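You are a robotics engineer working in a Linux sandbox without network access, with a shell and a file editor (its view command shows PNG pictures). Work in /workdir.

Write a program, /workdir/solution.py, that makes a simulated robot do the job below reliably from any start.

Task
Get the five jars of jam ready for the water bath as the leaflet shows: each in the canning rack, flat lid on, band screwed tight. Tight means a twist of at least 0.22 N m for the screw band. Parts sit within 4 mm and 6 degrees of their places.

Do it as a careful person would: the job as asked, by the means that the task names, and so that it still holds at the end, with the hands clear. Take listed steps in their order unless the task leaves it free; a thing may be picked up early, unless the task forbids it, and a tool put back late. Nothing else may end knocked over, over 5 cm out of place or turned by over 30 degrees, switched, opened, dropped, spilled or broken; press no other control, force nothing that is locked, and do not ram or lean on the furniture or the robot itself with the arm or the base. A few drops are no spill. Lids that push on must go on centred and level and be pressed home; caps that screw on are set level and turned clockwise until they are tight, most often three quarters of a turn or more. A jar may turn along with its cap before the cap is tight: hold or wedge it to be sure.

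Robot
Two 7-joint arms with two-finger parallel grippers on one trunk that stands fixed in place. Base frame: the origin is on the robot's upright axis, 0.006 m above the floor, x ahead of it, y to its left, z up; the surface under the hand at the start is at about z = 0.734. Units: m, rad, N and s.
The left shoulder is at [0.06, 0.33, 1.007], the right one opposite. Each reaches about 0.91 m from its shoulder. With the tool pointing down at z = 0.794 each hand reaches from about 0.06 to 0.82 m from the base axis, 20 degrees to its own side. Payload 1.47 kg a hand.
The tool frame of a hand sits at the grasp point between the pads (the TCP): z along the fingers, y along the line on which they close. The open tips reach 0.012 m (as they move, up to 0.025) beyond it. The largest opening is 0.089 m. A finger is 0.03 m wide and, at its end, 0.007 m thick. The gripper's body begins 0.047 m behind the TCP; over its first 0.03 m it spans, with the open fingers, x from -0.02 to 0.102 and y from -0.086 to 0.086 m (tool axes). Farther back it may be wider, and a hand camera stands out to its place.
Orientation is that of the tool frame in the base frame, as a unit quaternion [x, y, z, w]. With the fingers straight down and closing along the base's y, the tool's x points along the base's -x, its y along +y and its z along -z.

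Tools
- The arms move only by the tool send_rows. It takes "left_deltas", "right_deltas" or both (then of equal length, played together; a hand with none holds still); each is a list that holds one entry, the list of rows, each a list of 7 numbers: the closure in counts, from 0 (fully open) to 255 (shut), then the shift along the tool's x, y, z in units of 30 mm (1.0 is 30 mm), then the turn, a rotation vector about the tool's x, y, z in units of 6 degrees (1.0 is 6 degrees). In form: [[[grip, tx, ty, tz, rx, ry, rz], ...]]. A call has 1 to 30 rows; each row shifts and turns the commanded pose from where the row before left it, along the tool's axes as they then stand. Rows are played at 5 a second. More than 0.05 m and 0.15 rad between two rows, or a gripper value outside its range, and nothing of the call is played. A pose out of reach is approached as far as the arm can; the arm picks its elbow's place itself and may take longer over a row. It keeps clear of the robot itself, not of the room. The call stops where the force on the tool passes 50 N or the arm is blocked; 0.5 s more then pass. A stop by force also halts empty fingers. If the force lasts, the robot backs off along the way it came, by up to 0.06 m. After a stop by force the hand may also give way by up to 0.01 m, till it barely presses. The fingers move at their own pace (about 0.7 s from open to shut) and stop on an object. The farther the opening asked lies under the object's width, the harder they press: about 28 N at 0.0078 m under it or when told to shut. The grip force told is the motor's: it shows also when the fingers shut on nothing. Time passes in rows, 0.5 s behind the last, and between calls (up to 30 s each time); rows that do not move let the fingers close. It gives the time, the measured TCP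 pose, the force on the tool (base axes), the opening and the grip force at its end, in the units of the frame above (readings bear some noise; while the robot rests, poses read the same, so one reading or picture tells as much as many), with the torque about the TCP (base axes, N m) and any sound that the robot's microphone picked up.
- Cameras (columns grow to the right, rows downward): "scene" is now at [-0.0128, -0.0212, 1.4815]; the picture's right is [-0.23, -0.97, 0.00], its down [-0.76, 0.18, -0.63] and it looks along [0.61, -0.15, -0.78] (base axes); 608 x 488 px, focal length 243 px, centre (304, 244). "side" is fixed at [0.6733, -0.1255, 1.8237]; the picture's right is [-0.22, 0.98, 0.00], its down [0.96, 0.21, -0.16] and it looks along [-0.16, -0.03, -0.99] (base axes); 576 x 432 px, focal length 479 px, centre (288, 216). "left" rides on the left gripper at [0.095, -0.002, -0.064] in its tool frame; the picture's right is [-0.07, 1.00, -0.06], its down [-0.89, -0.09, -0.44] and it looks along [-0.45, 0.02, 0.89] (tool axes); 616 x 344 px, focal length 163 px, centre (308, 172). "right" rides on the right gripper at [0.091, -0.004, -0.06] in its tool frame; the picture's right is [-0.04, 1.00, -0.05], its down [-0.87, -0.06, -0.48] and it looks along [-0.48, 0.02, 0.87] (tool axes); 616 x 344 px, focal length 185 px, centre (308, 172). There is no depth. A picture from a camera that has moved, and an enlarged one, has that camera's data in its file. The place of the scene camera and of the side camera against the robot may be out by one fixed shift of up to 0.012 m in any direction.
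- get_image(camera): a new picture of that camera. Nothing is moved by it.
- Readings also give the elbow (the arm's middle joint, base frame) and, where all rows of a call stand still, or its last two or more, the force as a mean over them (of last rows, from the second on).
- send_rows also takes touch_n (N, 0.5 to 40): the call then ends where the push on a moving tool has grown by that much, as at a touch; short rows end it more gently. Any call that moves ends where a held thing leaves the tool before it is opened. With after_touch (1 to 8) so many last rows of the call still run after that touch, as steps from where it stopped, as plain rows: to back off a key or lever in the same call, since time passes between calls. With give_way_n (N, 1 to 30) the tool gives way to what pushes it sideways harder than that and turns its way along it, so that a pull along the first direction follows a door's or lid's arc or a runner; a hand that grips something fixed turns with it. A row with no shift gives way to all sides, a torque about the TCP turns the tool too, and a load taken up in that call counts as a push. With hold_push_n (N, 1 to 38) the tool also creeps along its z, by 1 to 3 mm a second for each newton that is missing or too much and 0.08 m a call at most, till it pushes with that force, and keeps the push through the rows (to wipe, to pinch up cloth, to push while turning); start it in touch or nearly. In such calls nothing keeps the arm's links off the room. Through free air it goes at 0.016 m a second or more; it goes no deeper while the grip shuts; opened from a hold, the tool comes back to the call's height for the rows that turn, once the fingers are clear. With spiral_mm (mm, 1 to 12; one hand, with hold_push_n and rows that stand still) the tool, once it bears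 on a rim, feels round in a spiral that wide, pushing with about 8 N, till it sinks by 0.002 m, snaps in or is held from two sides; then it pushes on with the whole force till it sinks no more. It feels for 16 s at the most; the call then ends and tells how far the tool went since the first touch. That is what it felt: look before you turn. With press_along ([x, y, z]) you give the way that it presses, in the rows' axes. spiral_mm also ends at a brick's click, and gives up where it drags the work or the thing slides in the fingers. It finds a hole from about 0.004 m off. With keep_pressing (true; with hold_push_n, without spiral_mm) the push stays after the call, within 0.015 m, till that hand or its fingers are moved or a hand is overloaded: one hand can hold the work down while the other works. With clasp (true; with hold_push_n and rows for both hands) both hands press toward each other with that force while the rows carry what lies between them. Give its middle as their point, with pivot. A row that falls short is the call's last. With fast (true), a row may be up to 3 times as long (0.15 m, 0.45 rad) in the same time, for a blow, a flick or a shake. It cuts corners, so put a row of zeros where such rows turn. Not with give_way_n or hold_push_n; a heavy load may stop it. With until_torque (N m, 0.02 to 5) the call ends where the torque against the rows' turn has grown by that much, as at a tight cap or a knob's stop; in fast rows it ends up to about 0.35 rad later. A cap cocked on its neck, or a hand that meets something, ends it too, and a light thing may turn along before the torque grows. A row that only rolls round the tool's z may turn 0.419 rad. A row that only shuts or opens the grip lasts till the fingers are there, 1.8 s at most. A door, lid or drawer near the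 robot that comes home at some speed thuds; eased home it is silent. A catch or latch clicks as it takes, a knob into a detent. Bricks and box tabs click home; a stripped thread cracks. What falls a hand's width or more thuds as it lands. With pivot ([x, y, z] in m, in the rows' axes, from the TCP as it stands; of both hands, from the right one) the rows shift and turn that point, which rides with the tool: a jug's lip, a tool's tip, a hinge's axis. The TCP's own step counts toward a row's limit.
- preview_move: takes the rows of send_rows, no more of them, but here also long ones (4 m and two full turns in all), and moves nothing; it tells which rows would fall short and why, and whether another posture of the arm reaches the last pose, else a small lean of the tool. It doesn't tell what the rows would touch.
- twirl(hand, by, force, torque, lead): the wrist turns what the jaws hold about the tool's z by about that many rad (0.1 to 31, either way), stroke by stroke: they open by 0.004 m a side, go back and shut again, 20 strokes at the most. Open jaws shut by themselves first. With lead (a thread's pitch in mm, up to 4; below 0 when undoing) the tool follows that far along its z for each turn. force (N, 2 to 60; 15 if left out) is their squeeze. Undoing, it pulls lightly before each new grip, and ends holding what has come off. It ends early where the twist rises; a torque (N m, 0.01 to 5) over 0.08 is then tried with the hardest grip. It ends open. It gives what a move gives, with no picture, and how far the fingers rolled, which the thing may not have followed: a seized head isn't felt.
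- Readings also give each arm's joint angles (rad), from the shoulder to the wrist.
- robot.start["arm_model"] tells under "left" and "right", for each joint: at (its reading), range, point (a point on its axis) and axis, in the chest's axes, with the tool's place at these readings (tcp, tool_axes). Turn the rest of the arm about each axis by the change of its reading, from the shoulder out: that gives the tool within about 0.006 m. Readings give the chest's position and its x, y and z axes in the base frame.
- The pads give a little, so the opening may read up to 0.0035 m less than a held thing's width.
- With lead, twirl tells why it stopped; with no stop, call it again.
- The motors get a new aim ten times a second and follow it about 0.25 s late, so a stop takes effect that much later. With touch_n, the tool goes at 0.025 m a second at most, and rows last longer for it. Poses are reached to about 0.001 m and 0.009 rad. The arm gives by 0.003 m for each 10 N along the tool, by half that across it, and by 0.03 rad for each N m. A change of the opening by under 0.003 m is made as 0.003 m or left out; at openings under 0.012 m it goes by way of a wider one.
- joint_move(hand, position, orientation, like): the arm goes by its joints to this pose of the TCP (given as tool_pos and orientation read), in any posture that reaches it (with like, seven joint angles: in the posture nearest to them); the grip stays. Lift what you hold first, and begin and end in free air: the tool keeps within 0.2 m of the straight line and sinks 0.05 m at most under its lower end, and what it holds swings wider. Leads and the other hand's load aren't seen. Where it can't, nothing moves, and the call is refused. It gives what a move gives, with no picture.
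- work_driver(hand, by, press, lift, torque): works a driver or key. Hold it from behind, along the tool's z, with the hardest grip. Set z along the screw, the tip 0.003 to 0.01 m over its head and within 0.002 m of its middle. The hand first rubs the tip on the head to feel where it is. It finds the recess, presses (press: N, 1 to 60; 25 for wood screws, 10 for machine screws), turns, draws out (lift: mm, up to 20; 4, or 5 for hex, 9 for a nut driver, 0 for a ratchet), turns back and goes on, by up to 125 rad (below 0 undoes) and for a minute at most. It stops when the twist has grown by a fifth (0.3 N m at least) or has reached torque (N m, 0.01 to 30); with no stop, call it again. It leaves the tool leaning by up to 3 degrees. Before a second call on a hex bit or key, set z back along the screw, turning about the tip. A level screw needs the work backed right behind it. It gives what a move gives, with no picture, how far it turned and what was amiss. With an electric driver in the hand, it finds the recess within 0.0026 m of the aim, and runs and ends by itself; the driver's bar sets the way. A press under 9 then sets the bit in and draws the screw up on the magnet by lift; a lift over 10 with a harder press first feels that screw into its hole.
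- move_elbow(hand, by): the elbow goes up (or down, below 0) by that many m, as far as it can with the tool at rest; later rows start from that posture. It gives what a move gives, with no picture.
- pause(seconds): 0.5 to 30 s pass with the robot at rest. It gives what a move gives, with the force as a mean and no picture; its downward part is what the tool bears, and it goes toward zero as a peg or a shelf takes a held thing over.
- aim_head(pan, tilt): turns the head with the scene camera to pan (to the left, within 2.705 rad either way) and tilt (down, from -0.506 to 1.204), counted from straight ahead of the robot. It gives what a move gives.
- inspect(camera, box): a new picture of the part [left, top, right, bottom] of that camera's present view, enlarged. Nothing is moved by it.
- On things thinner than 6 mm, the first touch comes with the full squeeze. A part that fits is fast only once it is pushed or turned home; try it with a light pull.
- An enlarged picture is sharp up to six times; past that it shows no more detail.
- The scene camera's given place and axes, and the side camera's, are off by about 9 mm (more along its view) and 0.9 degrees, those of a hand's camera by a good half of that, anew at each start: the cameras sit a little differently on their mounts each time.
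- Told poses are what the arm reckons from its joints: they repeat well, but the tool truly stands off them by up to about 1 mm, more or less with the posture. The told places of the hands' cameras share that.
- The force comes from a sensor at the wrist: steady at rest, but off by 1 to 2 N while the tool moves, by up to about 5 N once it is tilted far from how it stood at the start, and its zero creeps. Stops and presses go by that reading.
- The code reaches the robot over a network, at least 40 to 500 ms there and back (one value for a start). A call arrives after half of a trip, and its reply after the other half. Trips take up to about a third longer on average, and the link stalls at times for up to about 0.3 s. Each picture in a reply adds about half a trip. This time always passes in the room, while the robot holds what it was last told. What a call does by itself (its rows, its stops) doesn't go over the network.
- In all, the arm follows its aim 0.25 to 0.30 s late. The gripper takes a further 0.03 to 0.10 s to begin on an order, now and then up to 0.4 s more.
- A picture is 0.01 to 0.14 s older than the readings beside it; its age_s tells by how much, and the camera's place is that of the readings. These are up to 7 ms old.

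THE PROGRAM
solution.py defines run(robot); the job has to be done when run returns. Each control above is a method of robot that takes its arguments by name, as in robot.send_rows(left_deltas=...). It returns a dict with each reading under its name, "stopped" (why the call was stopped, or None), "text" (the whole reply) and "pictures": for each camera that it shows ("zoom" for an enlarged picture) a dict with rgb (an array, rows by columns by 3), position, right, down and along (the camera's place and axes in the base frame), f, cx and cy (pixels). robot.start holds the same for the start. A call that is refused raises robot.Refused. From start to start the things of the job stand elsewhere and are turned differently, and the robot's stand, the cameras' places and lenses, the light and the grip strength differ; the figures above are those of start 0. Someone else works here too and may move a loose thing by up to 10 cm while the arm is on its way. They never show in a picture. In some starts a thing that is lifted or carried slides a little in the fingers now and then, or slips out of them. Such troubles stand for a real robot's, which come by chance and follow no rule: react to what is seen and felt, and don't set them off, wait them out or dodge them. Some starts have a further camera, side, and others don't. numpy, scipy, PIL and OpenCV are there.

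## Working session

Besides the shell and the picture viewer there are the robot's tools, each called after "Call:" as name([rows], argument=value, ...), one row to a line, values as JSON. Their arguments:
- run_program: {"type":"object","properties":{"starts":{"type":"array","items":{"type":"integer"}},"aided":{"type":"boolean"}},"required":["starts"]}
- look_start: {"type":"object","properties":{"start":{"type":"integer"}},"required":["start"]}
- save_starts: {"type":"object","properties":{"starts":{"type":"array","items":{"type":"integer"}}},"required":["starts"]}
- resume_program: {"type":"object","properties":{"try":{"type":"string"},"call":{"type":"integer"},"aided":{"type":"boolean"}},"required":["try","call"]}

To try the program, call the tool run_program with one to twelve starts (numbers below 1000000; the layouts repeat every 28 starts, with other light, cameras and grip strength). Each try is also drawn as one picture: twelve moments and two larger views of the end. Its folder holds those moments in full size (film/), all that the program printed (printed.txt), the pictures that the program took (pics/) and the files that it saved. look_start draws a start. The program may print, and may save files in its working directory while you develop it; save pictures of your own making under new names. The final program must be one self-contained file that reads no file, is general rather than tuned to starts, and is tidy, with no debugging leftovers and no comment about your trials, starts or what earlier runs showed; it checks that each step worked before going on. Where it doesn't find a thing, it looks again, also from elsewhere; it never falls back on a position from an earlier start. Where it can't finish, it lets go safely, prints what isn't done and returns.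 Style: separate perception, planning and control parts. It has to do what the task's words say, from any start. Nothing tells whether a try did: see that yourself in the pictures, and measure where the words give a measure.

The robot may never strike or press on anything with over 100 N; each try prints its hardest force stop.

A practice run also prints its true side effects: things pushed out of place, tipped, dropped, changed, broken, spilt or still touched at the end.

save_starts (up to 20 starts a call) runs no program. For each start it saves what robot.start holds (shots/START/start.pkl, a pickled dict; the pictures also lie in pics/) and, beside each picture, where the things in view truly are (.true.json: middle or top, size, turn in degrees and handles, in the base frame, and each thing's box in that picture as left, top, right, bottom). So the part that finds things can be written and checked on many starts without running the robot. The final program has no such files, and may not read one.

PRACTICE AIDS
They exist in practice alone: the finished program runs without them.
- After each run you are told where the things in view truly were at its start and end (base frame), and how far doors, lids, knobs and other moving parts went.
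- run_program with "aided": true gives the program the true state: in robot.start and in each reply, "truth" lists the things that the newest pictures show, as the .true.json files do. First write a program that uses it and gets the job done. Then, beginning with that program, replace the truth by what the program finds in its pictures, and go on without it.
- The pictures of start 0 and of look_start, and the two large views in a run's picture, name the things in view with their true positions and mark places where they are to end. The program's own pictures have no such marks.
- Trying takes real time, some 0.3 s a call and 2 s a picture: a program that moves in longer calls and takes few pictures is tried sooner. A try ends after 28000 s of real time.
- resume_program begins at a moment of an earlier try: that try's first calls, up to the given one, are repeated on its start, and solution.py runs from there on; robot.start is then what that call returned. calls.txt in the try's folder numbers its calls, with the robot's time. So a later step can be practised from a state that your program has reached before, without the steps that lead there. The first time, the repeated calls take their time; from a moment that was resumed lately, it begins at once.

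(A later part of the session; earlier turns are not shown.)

```bash
cd /workdir && cat src/5_job.py
```

```text
# =============================================================================
# The job
# =============================================================================

TABLE_GUESS = 0.738
RESISTING_TWIST, LEAST_TWIST, AIMED_TWIST = 0.14, 0.245, 0.29
RUNNING_PUSH = 6.0
# The push that holds a jar down, by the distance from the shoulder: a stretched arm bears less.
HOLDING_PUSH = ([0.68, 0.82], [32.0, 25.0])
THREAD_PITCH, THREAD_LENGTH = 0.0042, 0.0065
# Where the top of each part belongs, above the rack's plate.
SEATED = {"jar": 0.0645, "lid": 0.0657, "band": 0.0672}
# How far aside of its place a part may sit. A band may have drawn its jar across the ring's play.
PLAY = {"jar": 0.006, "lid": 0.0023, "band": 0.006}
# How far above its place a part begins to go in, and how far above it counts as having gone in.
ENTRY = {"jar": (RING_HEIGHT, 0.007), "lid": (HEIGHT["lid"], 0.007), "band": (HEIGHT["band"], 0.011)}
# Turn of the camera from straight out, lean toward the shoulder, lean to the side.
ATTITUDES = [(2.2, 0.0, 0.0), (1.3, 0.1, 0.5), (0.0, 0.65, 0.0), (-1.3, 0.1, -0.5), (-2.2, 0.0, 0.0)]
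SECOND_LOOKS = [(1.0, 0.1, 0.0), (-1.0, 0.1, 0.0)]
# How much higher than it seems a loose part may lie: it may have fallen off its peg, or onto the rack.
LIFTS = (0.0, -0.015, 0.015, 0.03, 0.045, 0.06)


def sits_at(part, place, proud):
    aside, higher = level_distance(part.top, place.top), part.top[2] - place.top[2]
    return aside < PLAY[part.kind] and -0.004 < higher < proud + 0.003 and part.tilt < 0.08


class Job:
    def __init__(self, robot):
        readings = dict(robot.start)
        chest = Pose(np.array(readings["chest position"]), turn(rotvec(np.array(readings["chest axes"]).T)))
        self.troubles = (Mishap, robot.Refused)
        kinematics = {hand: Kinematics(readings["arm_model"][hand], chest) for hand in HANDS}
        self.arms = {hand: Arm(robot, hand, kinematics[hand], readings) for hand in HANDS}
        self.cameras = Cameras(robot, self.arms)
        self.planner = Planner(kinematics, {hand: self.cameras.lenses[hand].pose.p for hand in HANDS})
        self.rack = self.leaflet = self.ground = self.origin = None
        self.loose = []
        self.rings = [{} for _ in range(COUNT)]
        self.twists = [0.0] * COUNT

    # ---- getting about ----

    def parts(self):
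        return self.loose + [part for ring in self.rings for part in ring.values()]

    def obstacles(self, spared=None):
        """All that is in the way, but for what stands where the spared part does."""
        parts = [part for part in self.parts() if spared is None or level_distance(part.top, spared.top) > 0.02]
        return Obstacles(self.rack, parts, self.leaflet, self.ground)

    def above(self, pose):
        return pose.shifted(UP * (self.rack.table + CARRY_HEIGHT - pose.p[2]))

    def travel(self, arm, goal, near=None):
        """Go through free air by the joints, to a posture with the elbow up unless another is given."""
        (posture,), _ = arm.kinematics.solve(goal[None], None if near is None else near[None])
        for waypoint in self.planner.detour(arm.hand, arm.posture, posture, self.rack and self.obstacles()):
            arm.go(waypoint)
        arm.go(posture, goal)

    def visit(self, arm, poses):
        """Take the hand to each of the poses that it can get to, and yield there."""
        for pose in poses:
            try:
                self.travel(arm, pose)
            except NoWay:
                continue
            yield pose

    def drawn_in(self, arm, pose):
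        """Above a pose and a little toward the shoulder, where the arm reaches more easily."""
        return self.above(pose.shifted(0.03 * unit(arm.kinematics.shoulder - pose.p)))

    def is_parked(self, hand):
        return np.linalg.norm(self.arms[hand].pose.p - self.planner.park(hand).p) < 0.03

    def park(self, *hands):
        for hand in hands:
            if not self.is_parked(hand):
                self.arms[hand].rise((self.rack.table if self.rack else TABLE_GUESS) + CARRY_HEIGHT)
                self.travel(self.arms[hand], self.planner.park(hand))

    def take_arm(self, hand):
        self.park(OTHER[hand])
        return self.arms[hand]

    # ---- looking ----

    def spot_rack(self, scale, scales):
        """A sighting of the rack by the head camera, wherever it stands."""
        z = self.rack.centre[2] if self.rack else TABLE_GUESS + PLATE_THICKNESS
        for aside in (0.0, -0.3, 0.3):
            middle = np.array([0.55, aside, z])
            if aside:
                self.cameras.aim_head(middle)
            for place in rack_candidates(self.cameras.zoom("scene", middle, 0.36), z):
                sighting = sight_rack(self.cameras.zoom("scene", place, 0.15), Rack(place, 0.0, scale), scales, 0.05)
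                if sighting:
                    return sighting
        raise Mishap("the rack isn't to be seen")

    def calibrate(self):
        """Find the rack and, by its holes seen from many sides, how the cameras truly sit."""
        self.park(*HANDS)
        first = self.spot_rack(1.0, np.arange(0.86, 1.2, 0.02))
        self.rack, sightings = first.rack, [first]
        self.leaflet = find_leaflet(self.cameras.whole("scene"), self.rack)
        for hand in HANDS:
            arm = self.take_arm(hand)
            for _ in self.visit(arm, self.planner.lookouts(hand, self.rack.centre, self.obstacles(), ATTITUDES)):
                view = self.cameras.zoom(hand, self.rack.centre, 0.125)
                sightings += filter(None, [sight_rack(view, self.rack, np.arange(0.9, 1.11, 0.02), 0.045)])
        self.park(*HANDS)
        last = sight_rack(self.cameras.zoom("scene", self.rack.centre, 0.14), self.rack)
        if not last or level_distance(last.rack.centre, self.rack.centre) > 0.002:
            raise Mishap("the rack has been moved")
        if any(sum(sighting.view.camera == hand for sighting in sightings) < 3 for hand in HANDS):
            raise Mishap("the hands' cameras don't make out the rack")
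        rack, errors = calibrate(sightings, self.rack)
        self.rack = find_rings([s.view.corrected(errors[s.view.camera]) for s in sightings], rack)
        self.cameras.errors = errors

    def model(self, kind, place, lift=0.0):
        """A part as it would lie at that place of the table: lids on pegs, the rest maybe on a board."""
        scale = self.rack.scale
        foot = lift + (BOARD_THICKNESS + PEG_HEIGHT * scale if kind == "lid" else BOARD_THICKNESS / 2)
        return Part(kind, np.r_[place[:2], self.rack.table + foot + HEIGHT[kind] * scale], UP, scale)

    def seated(self, kind, ring):
        """A part as it is to sit at a ring, over what is there already."""
        below = [part.top for other, part in self.rings[ring].items() if other != kind] or [self.rack.seat(ring)]
        height = self.rack.centre[2] + SEATED[kind] * self.rack.scale
        return Part(kind, np.r_[np.mean(below, 0)[:2], height], UP, self.rack.scale)

    def open_rings(self, kind):
        return [ring for ring in range(COUNT) if len(self.rings[ring]) == list(SEATED).index(kind)]

    def lacks(self, kind):
        return sum(part.kind == kind for part in self.loose) < len(self.open_rings(kind))

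    def gather(self, view, kind, middle, half, anywhere=False):
        """Add the loose parts that the view shows round a place: as they are laid out, or anywhere."""
        obstacles = self.obstacles()

        def allowed(place):
            alike = [view.on_plane(view.project(part.top), place[2]) for part in self.parts() if part.kind == kind]
            free = not self.rack.covers(place) and all(level_distance(place, part.top) > 0.035 for part in self.loose)
            return ((free or anywhere) and obstacles.to_leaflet(place) > 0.005
                    and all(level_distance(place, other) > 0.025 for other in alike))

        found = [part for lift in (LIFTS if anywhere else LIFTS[:1])
                 for part in find_parts(view, self.model(kind, middle, lift), half, allowed)]
        for part in best_of(found, len(found)):
            if kind == "jar" and not anywhere:
                closer = self.cameras.zoom(view.camera, part.middle, 0.08)
                part, = best_of([part, fit_part([closer], self.model(kind, part.top), 0.015)], 1)
            if allowed(part.top):
                self.loose.append(part)

    def follow_rack(self, rack):
        """Take the rack to stand as now seen, with all that is in it."""
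        change = Pose(rack.centre, about(UP, rack.yaw - self.rack.yaw)) @ Pose(-self.rack.centre, np.eye(3))
        self.rings = [{kind: part.moved(change) for kind, part in ring.items()} for ring in self.rings]
        self.rack = rack

    def relocate_rack(self):
        sighting = sight_rack(self.cameras.zoom("scene", self.rack.centre, 0.14), self.rack, reach=0.008)
        if sighting:
            self.follow_rack(sighting.rack)
        else:
            sighting = self.spot_rack(self.rack.scale, (1.0,))
            rack = find_rings([sighting.view], sighting.rack)
            self.follow_rack(replace(rack, yaw=nearest_yaw(rack.yaw, self.rack.yaw, 2 * np.pi / COUNT)))

    def further_views(self):
        """Closer views of the rack and the table, by the head and then by the hands, each with its middle."""
        for ahead, aside in [(0.0, 0.0), *product((-0.15, 0.15), (0.5, 0.17, -0.17, -0.5))]:
            middle = self.rack.centre + [ahead, aside, 0.0]
            yield self.cameras.zoom("scene", middle, 0.22), middle
        for hand, (ahead, aside) in product(HANDS, [(0.05, 0.05), (0.1, 0.35), (-0.12, 0.3)]):
            middle = self.rack.centre + [ahead, aside * SIDE[hand], 0.0]
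            lookouts = self.planner.lookouts(hand, middle, self.obstacles(), [(0.0, 0.2, 0.0)])
            for _ in self.visit(self.take_arm(hand), lookouts):
                yield self.cameras.zoom(hand, middle, 0.22), middle

    def survey(self, kind):
        """See how things stand now; look on from elsewhere while parts of the kind are missing."""
        self.park(*HANDS)
        self.relocate_rack()
        view = self.cameras.whole("scene")
        self.leaflet, self.ground = find_leaflet(view, self.rack), Ground(view, self.rack)
        before = self.loose
        self.loose = [part for part in before if self.rack.covers(part.top) and not part.failures]
        for middle in (self.rack.centre + 0.33 * Y, self.rack.centre - 0.33 * Y):
            view = self.cameras.zoom("scene", middle, 0.36)
            for wanted in SEATED:
                if any(wanted not in ring for ring in self.rings):
                    self.gather(view, wanted, middle, 0.36)
        for view, middle in self.further_views() if self.lacks(kind) else ():
            self.gather(view, kind, middle, 0.22, anywhere=True)
            if not self.lacks(kind):
                break
        for part in self.loose:
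            part.failures = sum(old.failures for old in before if level_distance(old.top, part.top) < 0.02)

    def view_of(self, arm, *parts):
        ends = [end for part in parts for end in (part.top, part.top - part.axis * part.height)]
        return self.cameras.zoom(arm.hand, ends, parts[0].radius + 0.025)

    def look(self, arm, part, reach=0.006):
        """The part as the hand's camera finds it near where it is taken to be, or None."""
        view = self.view_of(arm, part)
        found = track_part(view, part, reach)
        return found if is_seen(view, found) else None

    def check(self, arm, part, reach=0.006):
        found = self.look(arm, part, reach)
        if not found:
            raise Mishap(f"the {part.kind} isn't where it should be")
        return found

    def locate(self, arm, part, pose):
        """A loose part as seen from two sides on the way to the pose, on the head camera's line of sight."""
        sight = self.cameras.lenses["scene"].pose.p - part.top
        guesses = [replace(part, top=part.top + sight * lift / sight[2], axis=UP) for lift in (0.0, -0.015, 0.015)]
        lookouts = self.planner.side_lookouts(arm.hand, pose, self.obstacles())
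        views = [self.view_of(arm, *guesses) for _ in self.visit(arm, lookouts)]
        self.travel(arm, pose)
        views.insert(0, self.view_of(arm, *guesses))
        found = search_part(views, guesses + [part])
        if not is_seen(views[0], found):
            raise Mishap(f"the {part.kind} isn't where it was")
        return found

    # ---- picking and placing ----

    def pick(self, arm, part, hold_costs):
        """Take the part up; returns it in the tool's frame."""
        holds = [(hold, cost) for (hold, _), cost in zip(holds_of(part), hold_costs) if np.isfinite(cost)]
        obstacles = self.obstacles(part)
        arm.grip(2 * part.radius + WIDE)
        grasp = self.planner.best_pose(arm.hand, part, holds, WIDE, obstacles, arm.roll)
        part = self.locate(arm, part, self.above(grasp))
        grasp = self.planner.best_pose(arm.hand, part, holds, WIDE, obstacles, arm.roll)
        clear = part.axis * ((part.top - grasp.p) @ part.axis + 0.04)
        self.travel(arm, self.above(grasp.shifted(clear)))
        arm.approach(grasp.shifted(clear))
        found = self.check(arm, part)
        grasp = grasp.shifted(found.top - part.top)
        arm.settle(grasp.shifted(clear))
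        if arm.feel(grasp, 0.003) and np.linalg.norm(arm.pose.p - grasp.p) > 0.003:
            raise Mishap(f"the fingers don't get down beside the {part.kind}")
        part = self.check(arm, found)
        arm.grip(0.0)
        self.origin = arm.pose
        if abs(arm.read("opening") - 2 * part.radius) > 0.007:
            raise Mishap(f"the fingers didn't shut on the {part.kind}")
        held = part.moved(arm.pose.inverse())
        arm.rise(self.rack.table + CARRY_HEIGHT)
        return replace(held, top=held.top * [1, 0, 1], axis=unit(held.axis * [1, 0, 1]))

    def check_held(self, arm, held):
        """The held part in the tool's frame: as it was taken, unless it is seen to have slid."""
        if not arm.holding:
            raise Mishap(f"the {held.kind} has slipped out of the fingers")
        seen = self.check(arm, held.moved(arm.pose), 0.012).moved(arm.pose.inverse())
        slid = np.linalg.norm(seen.top - held.top) > (0.0035 if held.kind == "lid" else 0.0018)
        return seen if slid or np.linalg.norm(seen.axis - held.axis) > 0.055 else held

    def check_ring(self, arm, ring):
        """Look at the uppermost thing at a ring, or else at the rack."""
        for part in list(self.rings[ring].values())[-1:]:
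            found = self.look(arm, part)
            if found:
                shift = Pose((found.top - part.top) * [1, 1, 0], np.eye(3))
                self.rings[ring] = {kind: other.moved(shift) for kind, other in self.rings[ring].items()}
                return
        sighting = sight_rack(self.cameras.zoom(arm.hand, self.rack.centre, 0.11), self.rack, reach=0.008)
        if not sighting:
            raise Mishap("the rack isn't where it was")
        self.follow_rack(sighting.rack)

    def bring(self, arm, held, ring):
        """Carry the held part over its ring; returns it in the tool's frame."""
        held = self.check_held(arm, held)
        place, hold = self.seated(held.kind, ring), held.frame.inverse()
        if held.kind == "band":
            pose, _ = self.planner.stroke(arm.hand, place, [hold], self.obstacles(place))
        else:
            pose = self.planner.best_pose(arm.hand, place, [(hold, 0.0)], SNUG, self.obstacles(place), arm.roll)
        self.travel(arm, self.above(pose))
        self.check_ring(arm, ring)
        return self.check_held(arm, held)

    def set_down(self, arm, held, ring):
        """Lower the held part to its place, trying a little aside where it catches."""
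        place = self.seated(held.kind, ring)
        begins, entered = np.multiply(ENTRY[held.kind], held.scale)
        clear = UP * (begins + 0.008)
        step, force, nudge = (0.002, 6.0, 0.0025) if held.kind == "jar" else (0.001, 3.0, 0.0013)
        arm.settle(self.above(aligned(arm.pose, held, place)))
        arm.approach(aligned(arm.pose, held, place).shifted(clear))
        for aside in (0.0, *nudge * heading(np.radians([0, 144, 288, 72, 216]))):
            held = self.check_held(arm, held)
            pose = aligned(arm.pose, held, place).shifted(aside)
            arm.settle(pose.shifted(clear))
            arm.feel(pose.shifted(-UP * (0.001 if held.kind == "lid" else 0.003)), step, force)
            if arm.pose.p[2] - pose.p[2] < entered:
                self.rings[ring][held.kind], self.origin = held.moved(arm.pose), None
                return
            arm.move(pose.shifted(clear), 0.004)
        raise Mishap(f"the {held.kind} doesn't go down to its place")

    def release(self, arm, kind, ring, proud):
        arm.grip(2 * self.rings[ring][kind].radius + SNUG)
        arm.rise(self.rack.table + CARRY_HEIGHT)
        self.confirm(arm, kind, ring, proud)

    def confirm(self, arm, kind, ring, proud):
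        """See that a part sits level at its place, or at most so much higher; else it counts as loose again."""
        place, sightings = self.seated(kind, ring), []
        lookouts = self.planner.lookouts(arm.hand, place.top, self.obstacles(), SECOND_LOOKS)
        for _ in chain([arm.pose], self.visit(arm, lookouts)):
            part = self.look(arm, place, 0.012)
            if part and sits_at(part, place, proud):
                self.rings[ring][kind] = part
                if kind == "band":
                    self.rings[ring] = {name: replace(under, top=np.r_[part.top[:2], under.top[2]])
                                        for name, under in self.rings[ring].items()}
                return
            sightings += filter(None, [part])
        del self.rings[ring][kind]
        self.loose += best_of(sightings, 1)
        raise Mishap(f"the {kind} doesn't sit well")

    # ---- screwing ----

    def regrip(self, arm, band):
        """Take the band anew where the longest stroke begins; returns it as seen, and that stroke's angle."""
        holds = [hold_at(band, lean, DEPTHS["band"][0] * band.scale) for lean in LEANS[LEANS >= 0]]
        start, angle = self.planner.stroke(arm.hand, band, holds, self.obstacles(band))
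        arm.grip(2 * band.radius + SNUG)
        arm.rise(arm.pose.p[2] + 0.03)
        self.travel(arm, start.shifted(0.03 * UP))
        found = self.check(arm, band)
        start = start.shifted(found.top - band.top)
        arm.settle(start.shifted(0.02 * UP))
        arm.approach(start)
        arm.grip(0.0)
        return found, angle

    def screw(self, arm, ring):
        """Turn the band that the hand has set on its jar down, stroke by stroke, until the jar turns along."""
        place, band, turned = self.seated("band", ring), self.rings[ring]["band"], 0.0
        held = band.moved(arm.pose.inverse())
        _, room = self.planner.stroke(arm.hand, place, [held.frame.inverse()], self.obstacles(place))
        while True:
            proud = max(band.top[2] - place.top[2], 0.0)
            needed = 1.5 + 1.25 * 2 * np.pi * proud / THREAD_PITCH
            arm.swing(band.top, min(room, needed), rest=0, **arm.pressing(RUNNING_PUSH))
            turned += room
            if needed <= room or turned > 25.0:
                break
            band, room = self.regrip(arm, replace(held.moved(arm.pose), axis=UP))
            held = band.moved(arm.pose.inverse())

    def twist(self, arm, band, grip):
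        """Turn the band in short strokes from that grip until it resists; returns the twist that it bore."""
        strokes = []
        for _ in range(40):
            arm.settle(grip)
            unloaded, twists = arm.load(band.top), []
            arm.grip(0.0)
            for _ in range(3):
                arm.swing(band.top, TWIST_STROKE / 3, 0.025, rest=0)
                twists.append((arm.load(band.top) - unloaded)[1, 2])
            arm.grip(2 * band.radius + SNUG)
            if strokes or max(twists) > RESISTING_TWIST:
                strokes.append(np.median(twists))
            else:
                grip = grip.shifted(-UP * THREAD_PITCH * TWIST_STROKE / (2 * np.pi))
            if sum(twist > AIMED_TWIST for twist in strokes) >= 2 or len(strokes) >= 7:
                break
        return max(strokes, default=0.0)

    def hold_down(self, arm, twist, band, force):
        arm.approach(twist.approach)
        arm.approach(twist.press.shifted(0.007 * UP))
        arm.settle(twist.press.shifted(0.007 * UP))
        unloaded = arm.load(band.top)
        if not arm.feel(twist.press.shifted(-0.012 * UP), 0.002):
            raise Mishap("the lid isn't to be felt")
        arm.bear_down(band.top, force, unloaded)

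    def tighten(self, ring, tries):
        """Twist a band tight while the other hand holds the jar down by its lid."""
        band = replace(self.rings[ring]["band"], axis=UP)
        twists = self.planner.twists(band, self.obstacles(band))
        if not twists:
            raise Mishap("there is no room for both hands at the jar")
        twist = twists[min(4 * tries, len(twists) // 2)]
        turner, presser = self.take_arm(twist.hand), self.arms[OTHER[twist.hand]]
        turner.grip(2 * band.radius + SNUG)
        self.travel(turner, self.drawn_in(turner, twist.grip))
        turner.approach(twist.grip.shifted(HOVER * UP))
        found = self.look(turner, band) or band
        twist = twist.shifted(found.top - band.top)
        turner.settle(twist.grip.shifted(0.025 * UP))
        turner.approach(twist.grip)
        presser.grip(PRESS_OPENING)
        self.travel(presser, twist.ready, twist.posture)
        push = np.interp(level_distance(band.top, presser.kinematics.shoulder), *HOLDING_PUSH)
        try:
            self.hold_down(presser, twist, found, push + (2.0 if self.twists[ring] else -2.0) * tries)
            self.twists[ring] = max(self.twists[ring], self.twist(turner, found, twist.grip))
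        finally:
            turner.grip(2 * band.radius + SNUG)
            presser.move(presser.pose.shifted(0.018 * UP), 0.004)
            presser.move(twist.approach)
            presser.move(twist.ready)
            self.park(presser.hand)
            turner.rise(twist.grip.p[2] + HOVER)
            turner.move(self.drawn_in(turner, twist.grip))
        self.confirm(turner, "band", ring, THREAD_LENGTH if self.twists[ring] > RESISTING_TWIST else 0.0)

    # ---- the steps in their order ----

    def let_go(self):
        """Put back what a hand still holds, and take the hands away."""
        for arm in self.arms.values():
            if arm.holding and self.origin is not None and np.linalg.norm(arm.pose.p - self.origin.p) > 0.005:
                arm.rise(self.rack.table + CARRY_HEIGHT)
                self.travel(arm, self.above(self.origin))
                arm.feel(self.origin, 0.003)
            if arm.closure == SHUT:
                arm.grip(arm.read("opening") + SNUG)
        self.park(*HANDS)

    def attempt(self, step, *arguments):
        try:
            step(*arguments)
            return True
        except self.troubles as trouble:
            print(f"Trouble: {trouble}")
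            self.let_go()
            return False

    def serve_next(self, kind):
        parts, rings = [part for part in self.loose if part.kind == kind], self.open_rings(kind)
        if not parts:
            raise Mishap(f"no further {kind} is to be found")
        parts = [part for part in parts if self.rack.covers(part.top) and part.failures < 2] or parts
        busy = next((hand for hand in HANDS if not self.is_parked(hand)), None)
        hand, i, j, costs = self.planner.transfer(parts, [self.seated(kind, ring) for ring in rings],
                                                  self.obstacles, busy)
        arm = self.take_arm(hand)
        parts[i].failures += 1
        held = self.pick(arm, parts[i], costs)
        self.loose.remove(parts[i])
        self.set_down(arm, self.bring(arm, held, rings[j]), rings[j])
        if kind == "band":
            self.screw(arm, rings[j])
        self.release(arm, kind, rings[j], THREAD_LENGTH if kind == "band" else 0.0)

    def serve_all(self, kind):
        for _ in range(9):
            if self.open_rings(kind) and self.attempt(self.survey, kind):
                while self.open_rings(kind) and self.attempt(self.serve_next, kind):
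                    pass

    def work(self):
        if not self.cameras.errors and not any(self.attempt(self.calibrate) for _ in range(3)):
            raise Mishap("the rack couldn't be located")
        for kind in SEATED:
            self.serve_all(kind)
        for tries, ring in product(range(3), range(COUNT)):
            if "band" in self.rings[ring] and self.twists[ring] < LEAST_TWIST:
                self.attempt(self.tighten, ring, tries)
                if "band" not in self.rings[ring]:
                    self.twists[ring] = 0.0
                    self.serve_all("band")
        self.park(*HANDS)

    def report(self):
        for ring, (parts, twist) in enumerate(zip(self.rings, self.twists), 1):
            missing = [kind for kind in SEATED if kind not in parts]
            if missing:
                print(f"Not done: ring {ring} lacks its {', '.join(missing)}.")
            elif twist < LEAST_TWIST:
                print(f"Not done: the band at ring {ring} isn't surely tight; it bore {twist:.2f} N m.")
            else:
                print(f"Ring {ring} is ready; its band bore {twist:.2f} N m.")


def run(robot):
    job = Job(robot)
    try:
        job.attempt(job.work)
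    except job.troubles as trouble:
        print(f"The hands couldn't be cleared: {trouble}")
    job.report()
```

Call:
run_program(starts=[0,1,3,4,6,8,12,17], aided=true)

```text
start 0: the program ran to its end; ended at 1514 s after 984 calls; force stops 0; side effects: none; picture: runs/031_start0/film.png
truly, at the start (base frame, m): canning rack middle [0.596, -0.201, 0.76], turned -87.0 degrees; canning jar middle [0.786, 0.159, 0.77], turned 74.0 degrees; flat lid middle [0.641, -0.407, 0.756], turned -82.0 degrees; canning jar middle [0.629, 0.003, 0.774], turned -155.0 degrees; flat lid middle [0.636, -0.496, 0.756], turned 123.0 degrees; canning jar middle [0.6, 0.114, 0.774], turned -48.0 degrees; flat lid middle [0.541, -0.405, 0.756], turned -88.0 degrees; canning jar middle [0.715, 0.101, 0.774], turned 56.0 degrees; flat lid middle [0.538, -0.497, 0.756], turned -112.0 degrees; canning jar middle [0.444, -0.095, 0.766], turned -56.0 degrees; flat lid middle [0.451, -0.412, 0.756], turned -119.0 degrees; screw band middle [0.659, 0.22, 0.749], turned 131.0 degrees; screw band middle [0.523, 0.208, 0.749], turned 38.0 degrees; screw band middle [0.484, 0.085, 0.747], turned 79.0 degrees; screw band middle [0.555, -0.604, 0.749], turned 20.0 degrees; screw band middle [0.425, -0.568, 0.749], turned 88.0 degrees
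truly, at the end (base frame, m): canning rack middle [0.599, -0.194, 0.76], turned -86.0 degrees; canning jar middle [0.786, 0.159, 0.77], turned 74.0 degrees; flat lid middle [0.641, -0.407, 0.756], turned -82.0 degrees; canning jar middle [0.615, -0.126, 0.773], turned -18.0 degrees; flat lid middle [0.616, -0.125, 0.804], turned -50.0 degrees; canning jar middle [0.624, -0.262, 0.773], turned 65.0 degrees; flat lid middle [0.625, -0.262, 0.804], turned 63.0 degrees; canning jar middle [0.715, 0.101, 0.774], turned 56.0 degrees; flat lid middle [0.67, -0.19, 0.804], turned 62.0 degrees; canning jar middle [0.669, -0.191, 0.773], turned 67.0 degrees; flat lid middle [0.451, -0.412, 0.756], turned -119.0 degrees; screw band middle [0.659, 0.22, 0.749], turned 131.0 degrees; screw band middle [0.523, 0.208, 0.749], turned 38.0 degrees; screw band middle [0.669, -0.191, 0.801], turned -47.0 degrees; screw band middle [0.615, -0.126, 0.801], turned -65.0 degrees; screw band middle [0.624, -0.262, 0.801], turned 64.0 degrees
calls 984 real 3331

start 1: the program ran to its end; ended at 1557 s after 1006 calls; force stops 0; side effects: none; picture: runs/031_start1/film.png
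truly, at the start (base frame, m): canning rack middle [0.592, 0.036, 0.772], turned -89.0 degrees; canning jar middle [0.646, 0.357, 0.786], turned 42.0 degrees; flat lid middle [0.652, -0.208, 0.767], turned 78.0 degrees; canning jar middle [0.529, 0.224, 0.786], turned -161.0 degrees; flat lid middle [0.649, -0.289, 0.767], turned -99.0 degrees; canning jar middle [0.517, 0.293, 0.786], turned 138.0 degrees; flat lid middle [0.559, -0.213, 0.767], turned -62.0 degrees; canning jar middle [0.422, 0.058, 0.778], turned -65.0 degrees; flat lid middle [0.555, -0.297, 0.767], turned -76.0 degrees; canning jar middle [0.448, 0.172, 0.783], turned -130.0 degrees; flat lid middle [0.466, -0.207, 0.767], turned -125.0 degrees; screw band middle [0.513, 0.505, 0.753], turned -97.0 degrees; screw band middle [0.411, 0.343, 0.761], turned -126.0 degrees; screw band middle [0.346, 0.431, 0.757], turned 16.0 degrees; screw band middle [0.505, -0.427, 0.758], turned 38.0 degrees; screw band middle [0.574, -0.378, 0.761], turned 62.0 degrees
truly, at the end (base frame, m): canning rack middle [0.596, 0.032, 0.772], turned -89.0 degrees; canning jar middle [0.538, -0.01, 0.785], turned 125.0 degrees; flat lid middle [0.652, -0.208, 0.767], turned 78.0 degrees; canning jar middle [0.529, 0.224, 0.786], turned -161.0 degrees; flat lid middle [0.649, -0.289, 0.767], turned -99.0 degrees; canning jar middle [0.536, 0.073, 0.785], turned -6.0 degrees; flat lid middle [0.537, 0.072, 0.816], turned -155.0 degrees; canning jar middle [0.616, 0.098, 0.785], turned 42.0 degrees; flat lid middle [0.538, -0.011, 0.816], turned 78.0 degrees; canning jar middle [0.448, 0.172, 0.783], turned -130.0 degrees; flat lid middle [0.616, 0.098, 0.816], turned 2.0 degrees; screw band middle [0.536, 0.073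, 0.813], turned 168.0 degrees; screw band middle [0.538, -0.01, 0.813], turned 25.0 degrees; screw band middle [0.616, 0.098, 0.813], turned 77.0 degrees; screw band middle [0.505, -0.427, 0.758], turned 38.0 degrees; screw band middle [0.574, -0.378, 0.761], turned 62.0 degrees
calls 1006 real 3330

start 3: the program ran to its end; ended at 1565 s after 988 calls; force stops 0; side effects: none; picture: runs/031_start3/film.png
truly, at the start (base frame, m): canning rack middle [0.623, -0.067, 0.765], turned -96.0 degrees; canning jar middle [0.526, 0.189, 0.778], turned -126.0 degrees; flat lid middle [0.693, -0.304, 0.76], turned -126.0 degrees; canning jar middle [0.736, 0.195, 0.776], turned -110.0 degrees; flat lid middle [0.676, -0.4, 0.76], turned -133.0 degrees; canning jar middle [0.6, 0.23, 0.778], turned -17.0 degrees; flat lid middle [0.607, -0.295, 0.76], turned 94.0 degrees; canning jar middle [0.397, 0.183, 0.771], turned -71.0 degrees; flat lid middle [0.585, -0.373, 0.76], turned -134.0 degrees; canning jar middle [0.517, 0.118, 0.778], turned 63.0 degrees; flat lid middle [0.517, -0.273, 0.76], turned -83.0 degrees; screw band middle [0.466, 0.415, 0.746], turned -129.0 degrees; screw band middle [0.421, 0.313, 0.746], turned -165.0 degrees; screw band middle [0.577, 0.338, 0.754], turned -126.0 degrees; screw band middle [0.423, -0.352, 0.746], turned 141.0 degrees; screw band middle [0.457, -0.159, 0.746], turned -15.0 degrees
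truly, at the end (base frame, m): canning rack middle [0.626, -0.067, 0.765], turned -96.0 degrees; canning jar middle [0.571, -0.02, 0.777], turned 69.0 degrees; flat lid middle [0.693, -0.304, 0.76], turned -126.0 degrees; canning jar middle [0.736, 0.195, 0.776], turned -110.0 degrees; flat lid middle [0.563, -0.103, 0.809], turned 120.0 degrees; canning jar middle [0.6, 0.23, 0.778], turned -17.0 degrees; flat lid middle [0.638, -0.135, 0.809], turned -2.0 degrees; canning jar middle [0.562, -0.103, 0.777], turned 124.0 degrees; flat lid middle [0.572, -0.02, 0.809], turned 118.0 degrees; canning jar middle [0.638, -0.136, 0.777], turned -80.0 degrees; flat lid middle [0.517, -0.273, 0.76], turned -83.0 degrees; screw band middle [0.466, 0.415, 0.746], turned -129.0 degrees; screw band middle [0.571, -0.02, 0.805], turned 152.0 degrees; screw band middle [0.577, 0.338, 0.754], turned -126.0 degrees; screw band middle [0.638, -0.136, 0.805], turned 149.0 degrees; screw band middle [0.562, -0.103, 0.805], turned -9.0 degrees
calls 988 real 3515

start 4: the program ran to its end; ended at 1449 s after 971 calls; force stops 0; side effects: none; picture: runs/031_start4/film.png
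truly, at the start (base frame, m): canning rack middle [0.547, -0.2, 0.764], turned -85.0 degrees; canning jar middle [0.664, 0.177, 0.778], turned -30.0 degrees; flat lid middle [0.594, -0.391, 0.76], turned -135.0 degrees; canning jar middle [0.394, -0.086, 0.769], turned -59.0 degrees; flat lid middle [0.577, -0.485, 0.76], turned 85.0 degrees; canning jar middle [0.533, 0.13, 0.778], turned 179.0 degrees; flat lid middle [0.508, -0.373, 0.76], turned 90.0 degrees; canning jar middle [0.413, 0.024, 0.778], turned -112.0 degrees; flat lid middle [0.483, -0.462, 0.76], turned -88.0 degrees; canning jar middle [0.61, 0.348, 0.769], turned 89.0 degrees; flat lid middle [0.407, -0.354, 0.76], turned 43.0 degrees; screw band middle [0.63, 0.087, 0.754], turned -57.0 degrees; screw band middle [0.428, 0.262, 0.754], turned -9.0 degrees; screw band middle [0.397, 0.137, 0.754], turned 14.0 degrees; screw band middle [0.355, -0.493, 0.754], turned 50.0 degrees; screw band middle [0.356, -0.226, 0.746], turned -171.0 degrees
truly, at the end (base frame, m): canning rack middle [0.55, -0.194, 0.764], turned -85.0 degrees; canning jar middle [0.664, 0.177, 0.778], turned -30.0 degrees; flat lid middle [0.576, -0.258, 0.806], turned 134.0 degrees; canning jar middle [0.616, -0.189, 0.776], turned 128.0 degrees; flat lid middle [0.577, -0.485, 0.76], turned 85.0 degrees; canning jar middle [0.576, -0.258, 0.776], turned 38.0 degrees; flat lid middle [0.499, -0.239, 0.806], turned 16.0 degrees; canning jar middle [0.498, -0.239, 0.776], turned 124.0 degrees; flat lid middle [0.616, -0.189, 0.806], turned 149.0 degrees; canning jar middle [0.61, 0.348, 0.769], turned 89.0 degrees; flat lid middle [0.407, -0.354, 0.76], turned 43.0 degrees; screw band middle [0.63, 0.087, 0.754],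 turned -57.0 degrees; screw band middle [0.428, 0.262, 0.754], turned -9.0 degrees; screw band middle [0.498, -0.239, 0.802], turned -32.0 degrees; screw band middle [0.616, -0.189, 0.802], turned 145.0 degrees; screw band middle [0.576, -0.258, 0.802], turned 173.0 degrees
calls 971 real 3340

start 6: the program ran to its end; ended at 1527 s after 990 calls; force stops 0; side effects: none; picture: runs/031_start6/film.png
truly, at the start (base frame, m): canning rack middle [0.643, -0.006, 0.776], turned -95.0 degrees; canning jar middle [0.75, 0.283, 0.783], turned 80.0 degrees; flat lid middle [0.727, -0.214, 0.77], turned -82.0 degrees; canning jar middle [0.659, 0.222, 0.791], turned 109.0 degrees; flat lid middle [0.732, -0.302, 0.77], turned -79.0 degrees; canning jar middle [0.569, 0.314, 0.791], turned -136.0 degrees; flat lid middle [0.641, -0.222, 0.77], turned 107.0 degrees; canning jar middle [0.479, 0.085, 0.783], turned 174.0 degrees; flat lid middle [0.643, -0.317, 0.77], turned 88.0 degrees; canning jar middle [0.465, -0.061, 0.783], turned -60.0 degrees; flat lid middle [0.553, -0.23, 0.77], turned -69.0 degrees; screw band middle [0.565, 0.201, 0.764], turned 160.0 degrees; screw band middle [0.439, 0.302, 0.764], turned -128.0 degrees; screw band middle [0.556, 0.508, 0.756], turned -9.0 degrees; screw band middle [0.621, -0.457, 0.761], turned -6.0 degrees; screw band middle [0.725, -0.387, 0.764], turned -1.0 degrees
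truly, at the end (base frame, m): canning rack middle [0.646, -0.004, 0.776], turned -95.0 degrees; canning jar middle [0.75, 0.283, 0.783], turned 80.0 degrees; flat lid middle [0.727, -0.214, 0.77], turned -82.0 degrees; canning jar middle [0.577, -0.045, 0.79], turned -160.0 degrees; flat lid middle [0.732, -0.302, 0.77], turned -79.0 degrees; canning jar middle [0.586, 0.046, 0.79], turned 42.0 degrees; flat lid middle [0.586, 0.047, 0.825], turned -25.0 degrees; canning jar middle [0.662, -0.081, 0.79], turned 44.0 degrees; flat lid middle [0.577, -0.046, 0.825], turned -121.0 degrees; canning jar middle [0.465, -0.061, 0.783], turned -60.0 degrees; flat lid middle [0.663, -0.08, 0.825], turned -173.0 degrees; screw band middle [0.586, 0.046, 0.821], turned 75.0 degrees; screw band middle [0.577, -0.045, 0.821], turned 130.0 degrees; screw band middle [0.556, 0.508, 0.756], turned -9.0 degrees; screw band middle [0.662, -0.081, 0.821], turned -129.0 degrees; screw band middle [0.725, -0.387, 0.764], turned -1.0 degrees
calls 990 real 3297

start 8: the program ran to its end; ended at 1651 s after 999 calls; force stops 0; side effects: none; picture: runs/031_start8/film.png
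truly, at the start (base frame, m): canning rack middle [0.46, 0.067, 0.763], turned -91.0 degrees; canning jar middle [0.372, 0.485, 0.778], turned 76.0 degrees; flat lid middle [0.519, -0.115, 0.758], turned 120.0 degrees; canning jar middle [0.69, 0.375, 0.77], turned 109.0 degrees; flat lid middle [0.536, -0.207, 0.758], turned 94.0 degrees; canning jar middle [0.437, 0.412, 0.778], turned 155.0 degrees; flat lid middle [0.429, -0.124, 0.758], turned 97.0 degrees; canning jar middle [0.42, 0.338, 0.778], turned -126.0 degrees; flat lid middle [0.439, -0.219, 0.758], turned -90.0 degrees; canning jar middle [0.284, 0.067, 0.77], turned 55.0 degrees; flat lid middle [0.337, -0.139, 0.758], turned -64.0 degrees; screw band middle [0.295, 0.179, 0.743], turned -178.0 degrees; screw band middle [0.306, 0.448, 0.752], turned -108.0 degrees; screw band middle [0.517, 0.518, 0.752], turned 141.0 degrees; screw band middle [0.574, -0.271, 0.752], turned -82.0 degrees; screw band middle [0.536, -0.408, 0.743], turned -23.0 degrees
truly, at the end (base frame, m): canning rack middle [0.462, 0.062, 0.763], turned -93.0 degrees; canning jar middle [0.49, 0.13, 0.777], turned -174.0 degrees; flat lid middle [0.49, 0.13, 0.81], turned -56.0 degrees; canning jar middle [0.402, 0.108, 0.777], turned -38.0 degrees; flat lid middle [0.536, 0.057, 0.81], turned -114.0 degrees; canning jar middle [0.437, 0.412, 0.778], turned 155.0 degrees; flat lid middle [0.429, -0.124, 0.758], turned 97.0 degrees; canning jar middle [0.42, 0.338, 0.778], turned -126.0 degrees; flat lid middle [0.402, 0.107, 0.81], turned -155.0 degrees; canning jar middle [0.535, 0.057, 0.777], turned -149.0 degrees; flat lid middle [0.337, -0.139, 0.758], turned -64.0 degrees; screw band middle [0.535, 0.057, 0.806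], turned -12.0 degrees; screw band middle [0.402, 0.108, 0.806], turned -102.0 degrees; screw band middle [0.517, 0.518, 0.752], turned 141.0 degrees; screw band middle [0.574, -0.271, 0.752], turned -82.0 degrees; screw band middle [0.49, 0.13, 0.806], turned -174.0 degrees
calls 999 real 3623

start 12: the program ran to its end; ended at 1370 s after 1003 calls; force stops 0; side effects: none; picture: runs/031_start12/film.png
truly, at the start (base frame, m): canning rack middle [0.508, -0.208, 0.76], turned -82.0 degrees; canning jar middle [0.524, 0.015, 0.774], turned 85.0 degrees; flat lid middle [0.549, -0.407, 0.754], turned -93.0 degrees; canning jar middle [0.427, 0.047, 0.774], turned 107.0 degrees; flat lid middle [0.559, -0.49, 0.754], turned 92.0 degrees; canning jar middle [0.516, 0.143, 0.774], turned 50.0 degrees; flat lid middle [0.458, -0.408, 0.754], turned -81.0 degrees; canning jar middle [0.591, 0.212, 0.774], turned -82.0 degrees; flat lid middle [0.46, -0.499, 0.754], turned 103.0 degrees; canning jar middle [0.379, -0.117, 0.765], turned -41.0 degrees; flat lid middle [0.367, -0.414, 0.754], turned -100.0 degrees; screw band middle [0.352, 0.144, 0.74], turned -25.0 degrees; screw band middle [0.493, 0.26, 0.749], turned 33.0 degrees; screw band middle [0.624, -0.029, 0.746], turned -175.0 degrees; screw band middle [0.565, -0.575, 0.748], turned 56.0 degrees; screw band middle [0.364, -0.611, 0.748], turned -8.0 degrees
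truly, at the end (base frame, m): canning rack middle [0.511, -0.204, 0.76], turned -81.0 degrees; canning jar middle [0.542, -0.27, 0.772], turned 175.0 degrees; flat lid middle [0.549, -0.407, 0.754], turned -93.0 degrees; canning jar middle [0.458, -0.255, 0.772], turned -150.0 degrees; flat lid middle [0.582, -0.195, 0.804], turned -12.0 degrees; canning jar middle [0.516, 0.143, 0.774], turned 50.0 degrees; flat lid middle [0.542, -0.27, 0.804], turned 60.0 degrees; canning jar middle [0.591, 0.212, 0.774], turned -82.0 degrees; flat lid middle [0.459, -0.256, 0.804], turned -84.0 degrees; canning jar middle [0.581, -0.195, 0.772], turned 163.0 degrees; flat lid middle [0.367, -0.414, 0.754], turned -100.0 degrees; screw band middle [0.581, -0.195, 0.8], turned 157.0 degrees; screw band middle [0.493, 0.26, 0.749], turned 33.0 degrees; screw band middle [0.458, -0.255, 0.801], turned -65.0 degrees; screw band middle [0.565, -0.575, 0.748], turned 56.0 degrees; screw band middle [0.542, -0.27, 0.8], turned 77.0 degrees
Trouble: the jar isn't where it should be
calls 1003 real 3074

start 17: the program ran to its end; ended at 1615 s after 989 calls; force stops 0; side effects: none; picture: runs/031_start17/film.png
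truly, at the start (base frame, m): canning rack middle [0.55, 0.087, 0.761], turned -83.0 degrees; canning jar middle [0.608, 0.33, 0.775], turned -113.0 degrees; flat lid middle [0.651, -0.153, 0.756], turned 105.0 degrees; canning jar middle [0.551, 0.497, 0.775], turned -148.0 degrees; flat lid middle [0.621, -0.228, 0.756], turned -117.0 degrees; canning jar middle [0.488, 0.356, 0.775], turned 45.0 degrees; flat lid middle [0.558, -0.132, 0.756], turned 103.0 degrees; canning jar middle [0.59, 0.26, 0.775], turned 43.0 degrees; flat lid middle [0.542, -0.208, 0.756], turned -94.0 degrees; canning jar middle [0.386, 0.317, 0.775], turned -132.0 degrees; flat lid middle [0.471, -0.102, 0.756], turned -88.0 degrees; screw band middle [0.454, 0.495, 0.746], turned 158.0 degrees; screw band middle [0.443, 0.586, 0.741], turned 169.0 degrees; screw band middle [0.376, 0.054, 0.741], turned -129.0 degrees; screw band middle [0.359, -0.143, 0.741], turned 4.0 degrees; screw band middle [0.602, -0.443, 0.741], turned -22.0 degrees
truly, at the end (base frame, m): canning rack middle [0.555, 0.083, 0.761], turned -84.0 degrees; canning jar middle [0.631, 0.091, 0.775], turned -10.0 degrees; flat lid middle [0.651, -0.153, 0.756], turned 105.0 degrees; canning jar middle [0.571, 0.155, 0.775], turned 24.0 degrees; flat lid middle [0.621, -0.228, 0.756], turned -117.0 degrees; canning jar middle [0.488, 0.356, 0.775], turned 45.0 degrees; flat lid middle [0.57, 0.154, 0.808], turned -17.0 degrees; canning jar middle [0.59, 0.26, 0.775], turned 43.0 degrees; flat lid middle [0.488, 0.121, 0.808], turned 150.0 degrees; canning jar middle [0.488, 0.121, 0.775], turned 63.0 degrees; flat lid middle [0.631, 0.091, 0.808], turned 62.0 degrees; screw band middle [0.488, 0.121, 0.804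], turned -151.0 degrees; screw band middle [0.443, 0.586, 0.741], turned 169.0 degrees; screw band middle [0.571, 0.155, 0.804], turned -50.0 degrees; screw band middle [0.631, 0.091, 0.804], turned -89.0 degrees; screw band middle [0.602, -0.443, 0.741], turned -22.0 degrees
calls 989 real 3526
```

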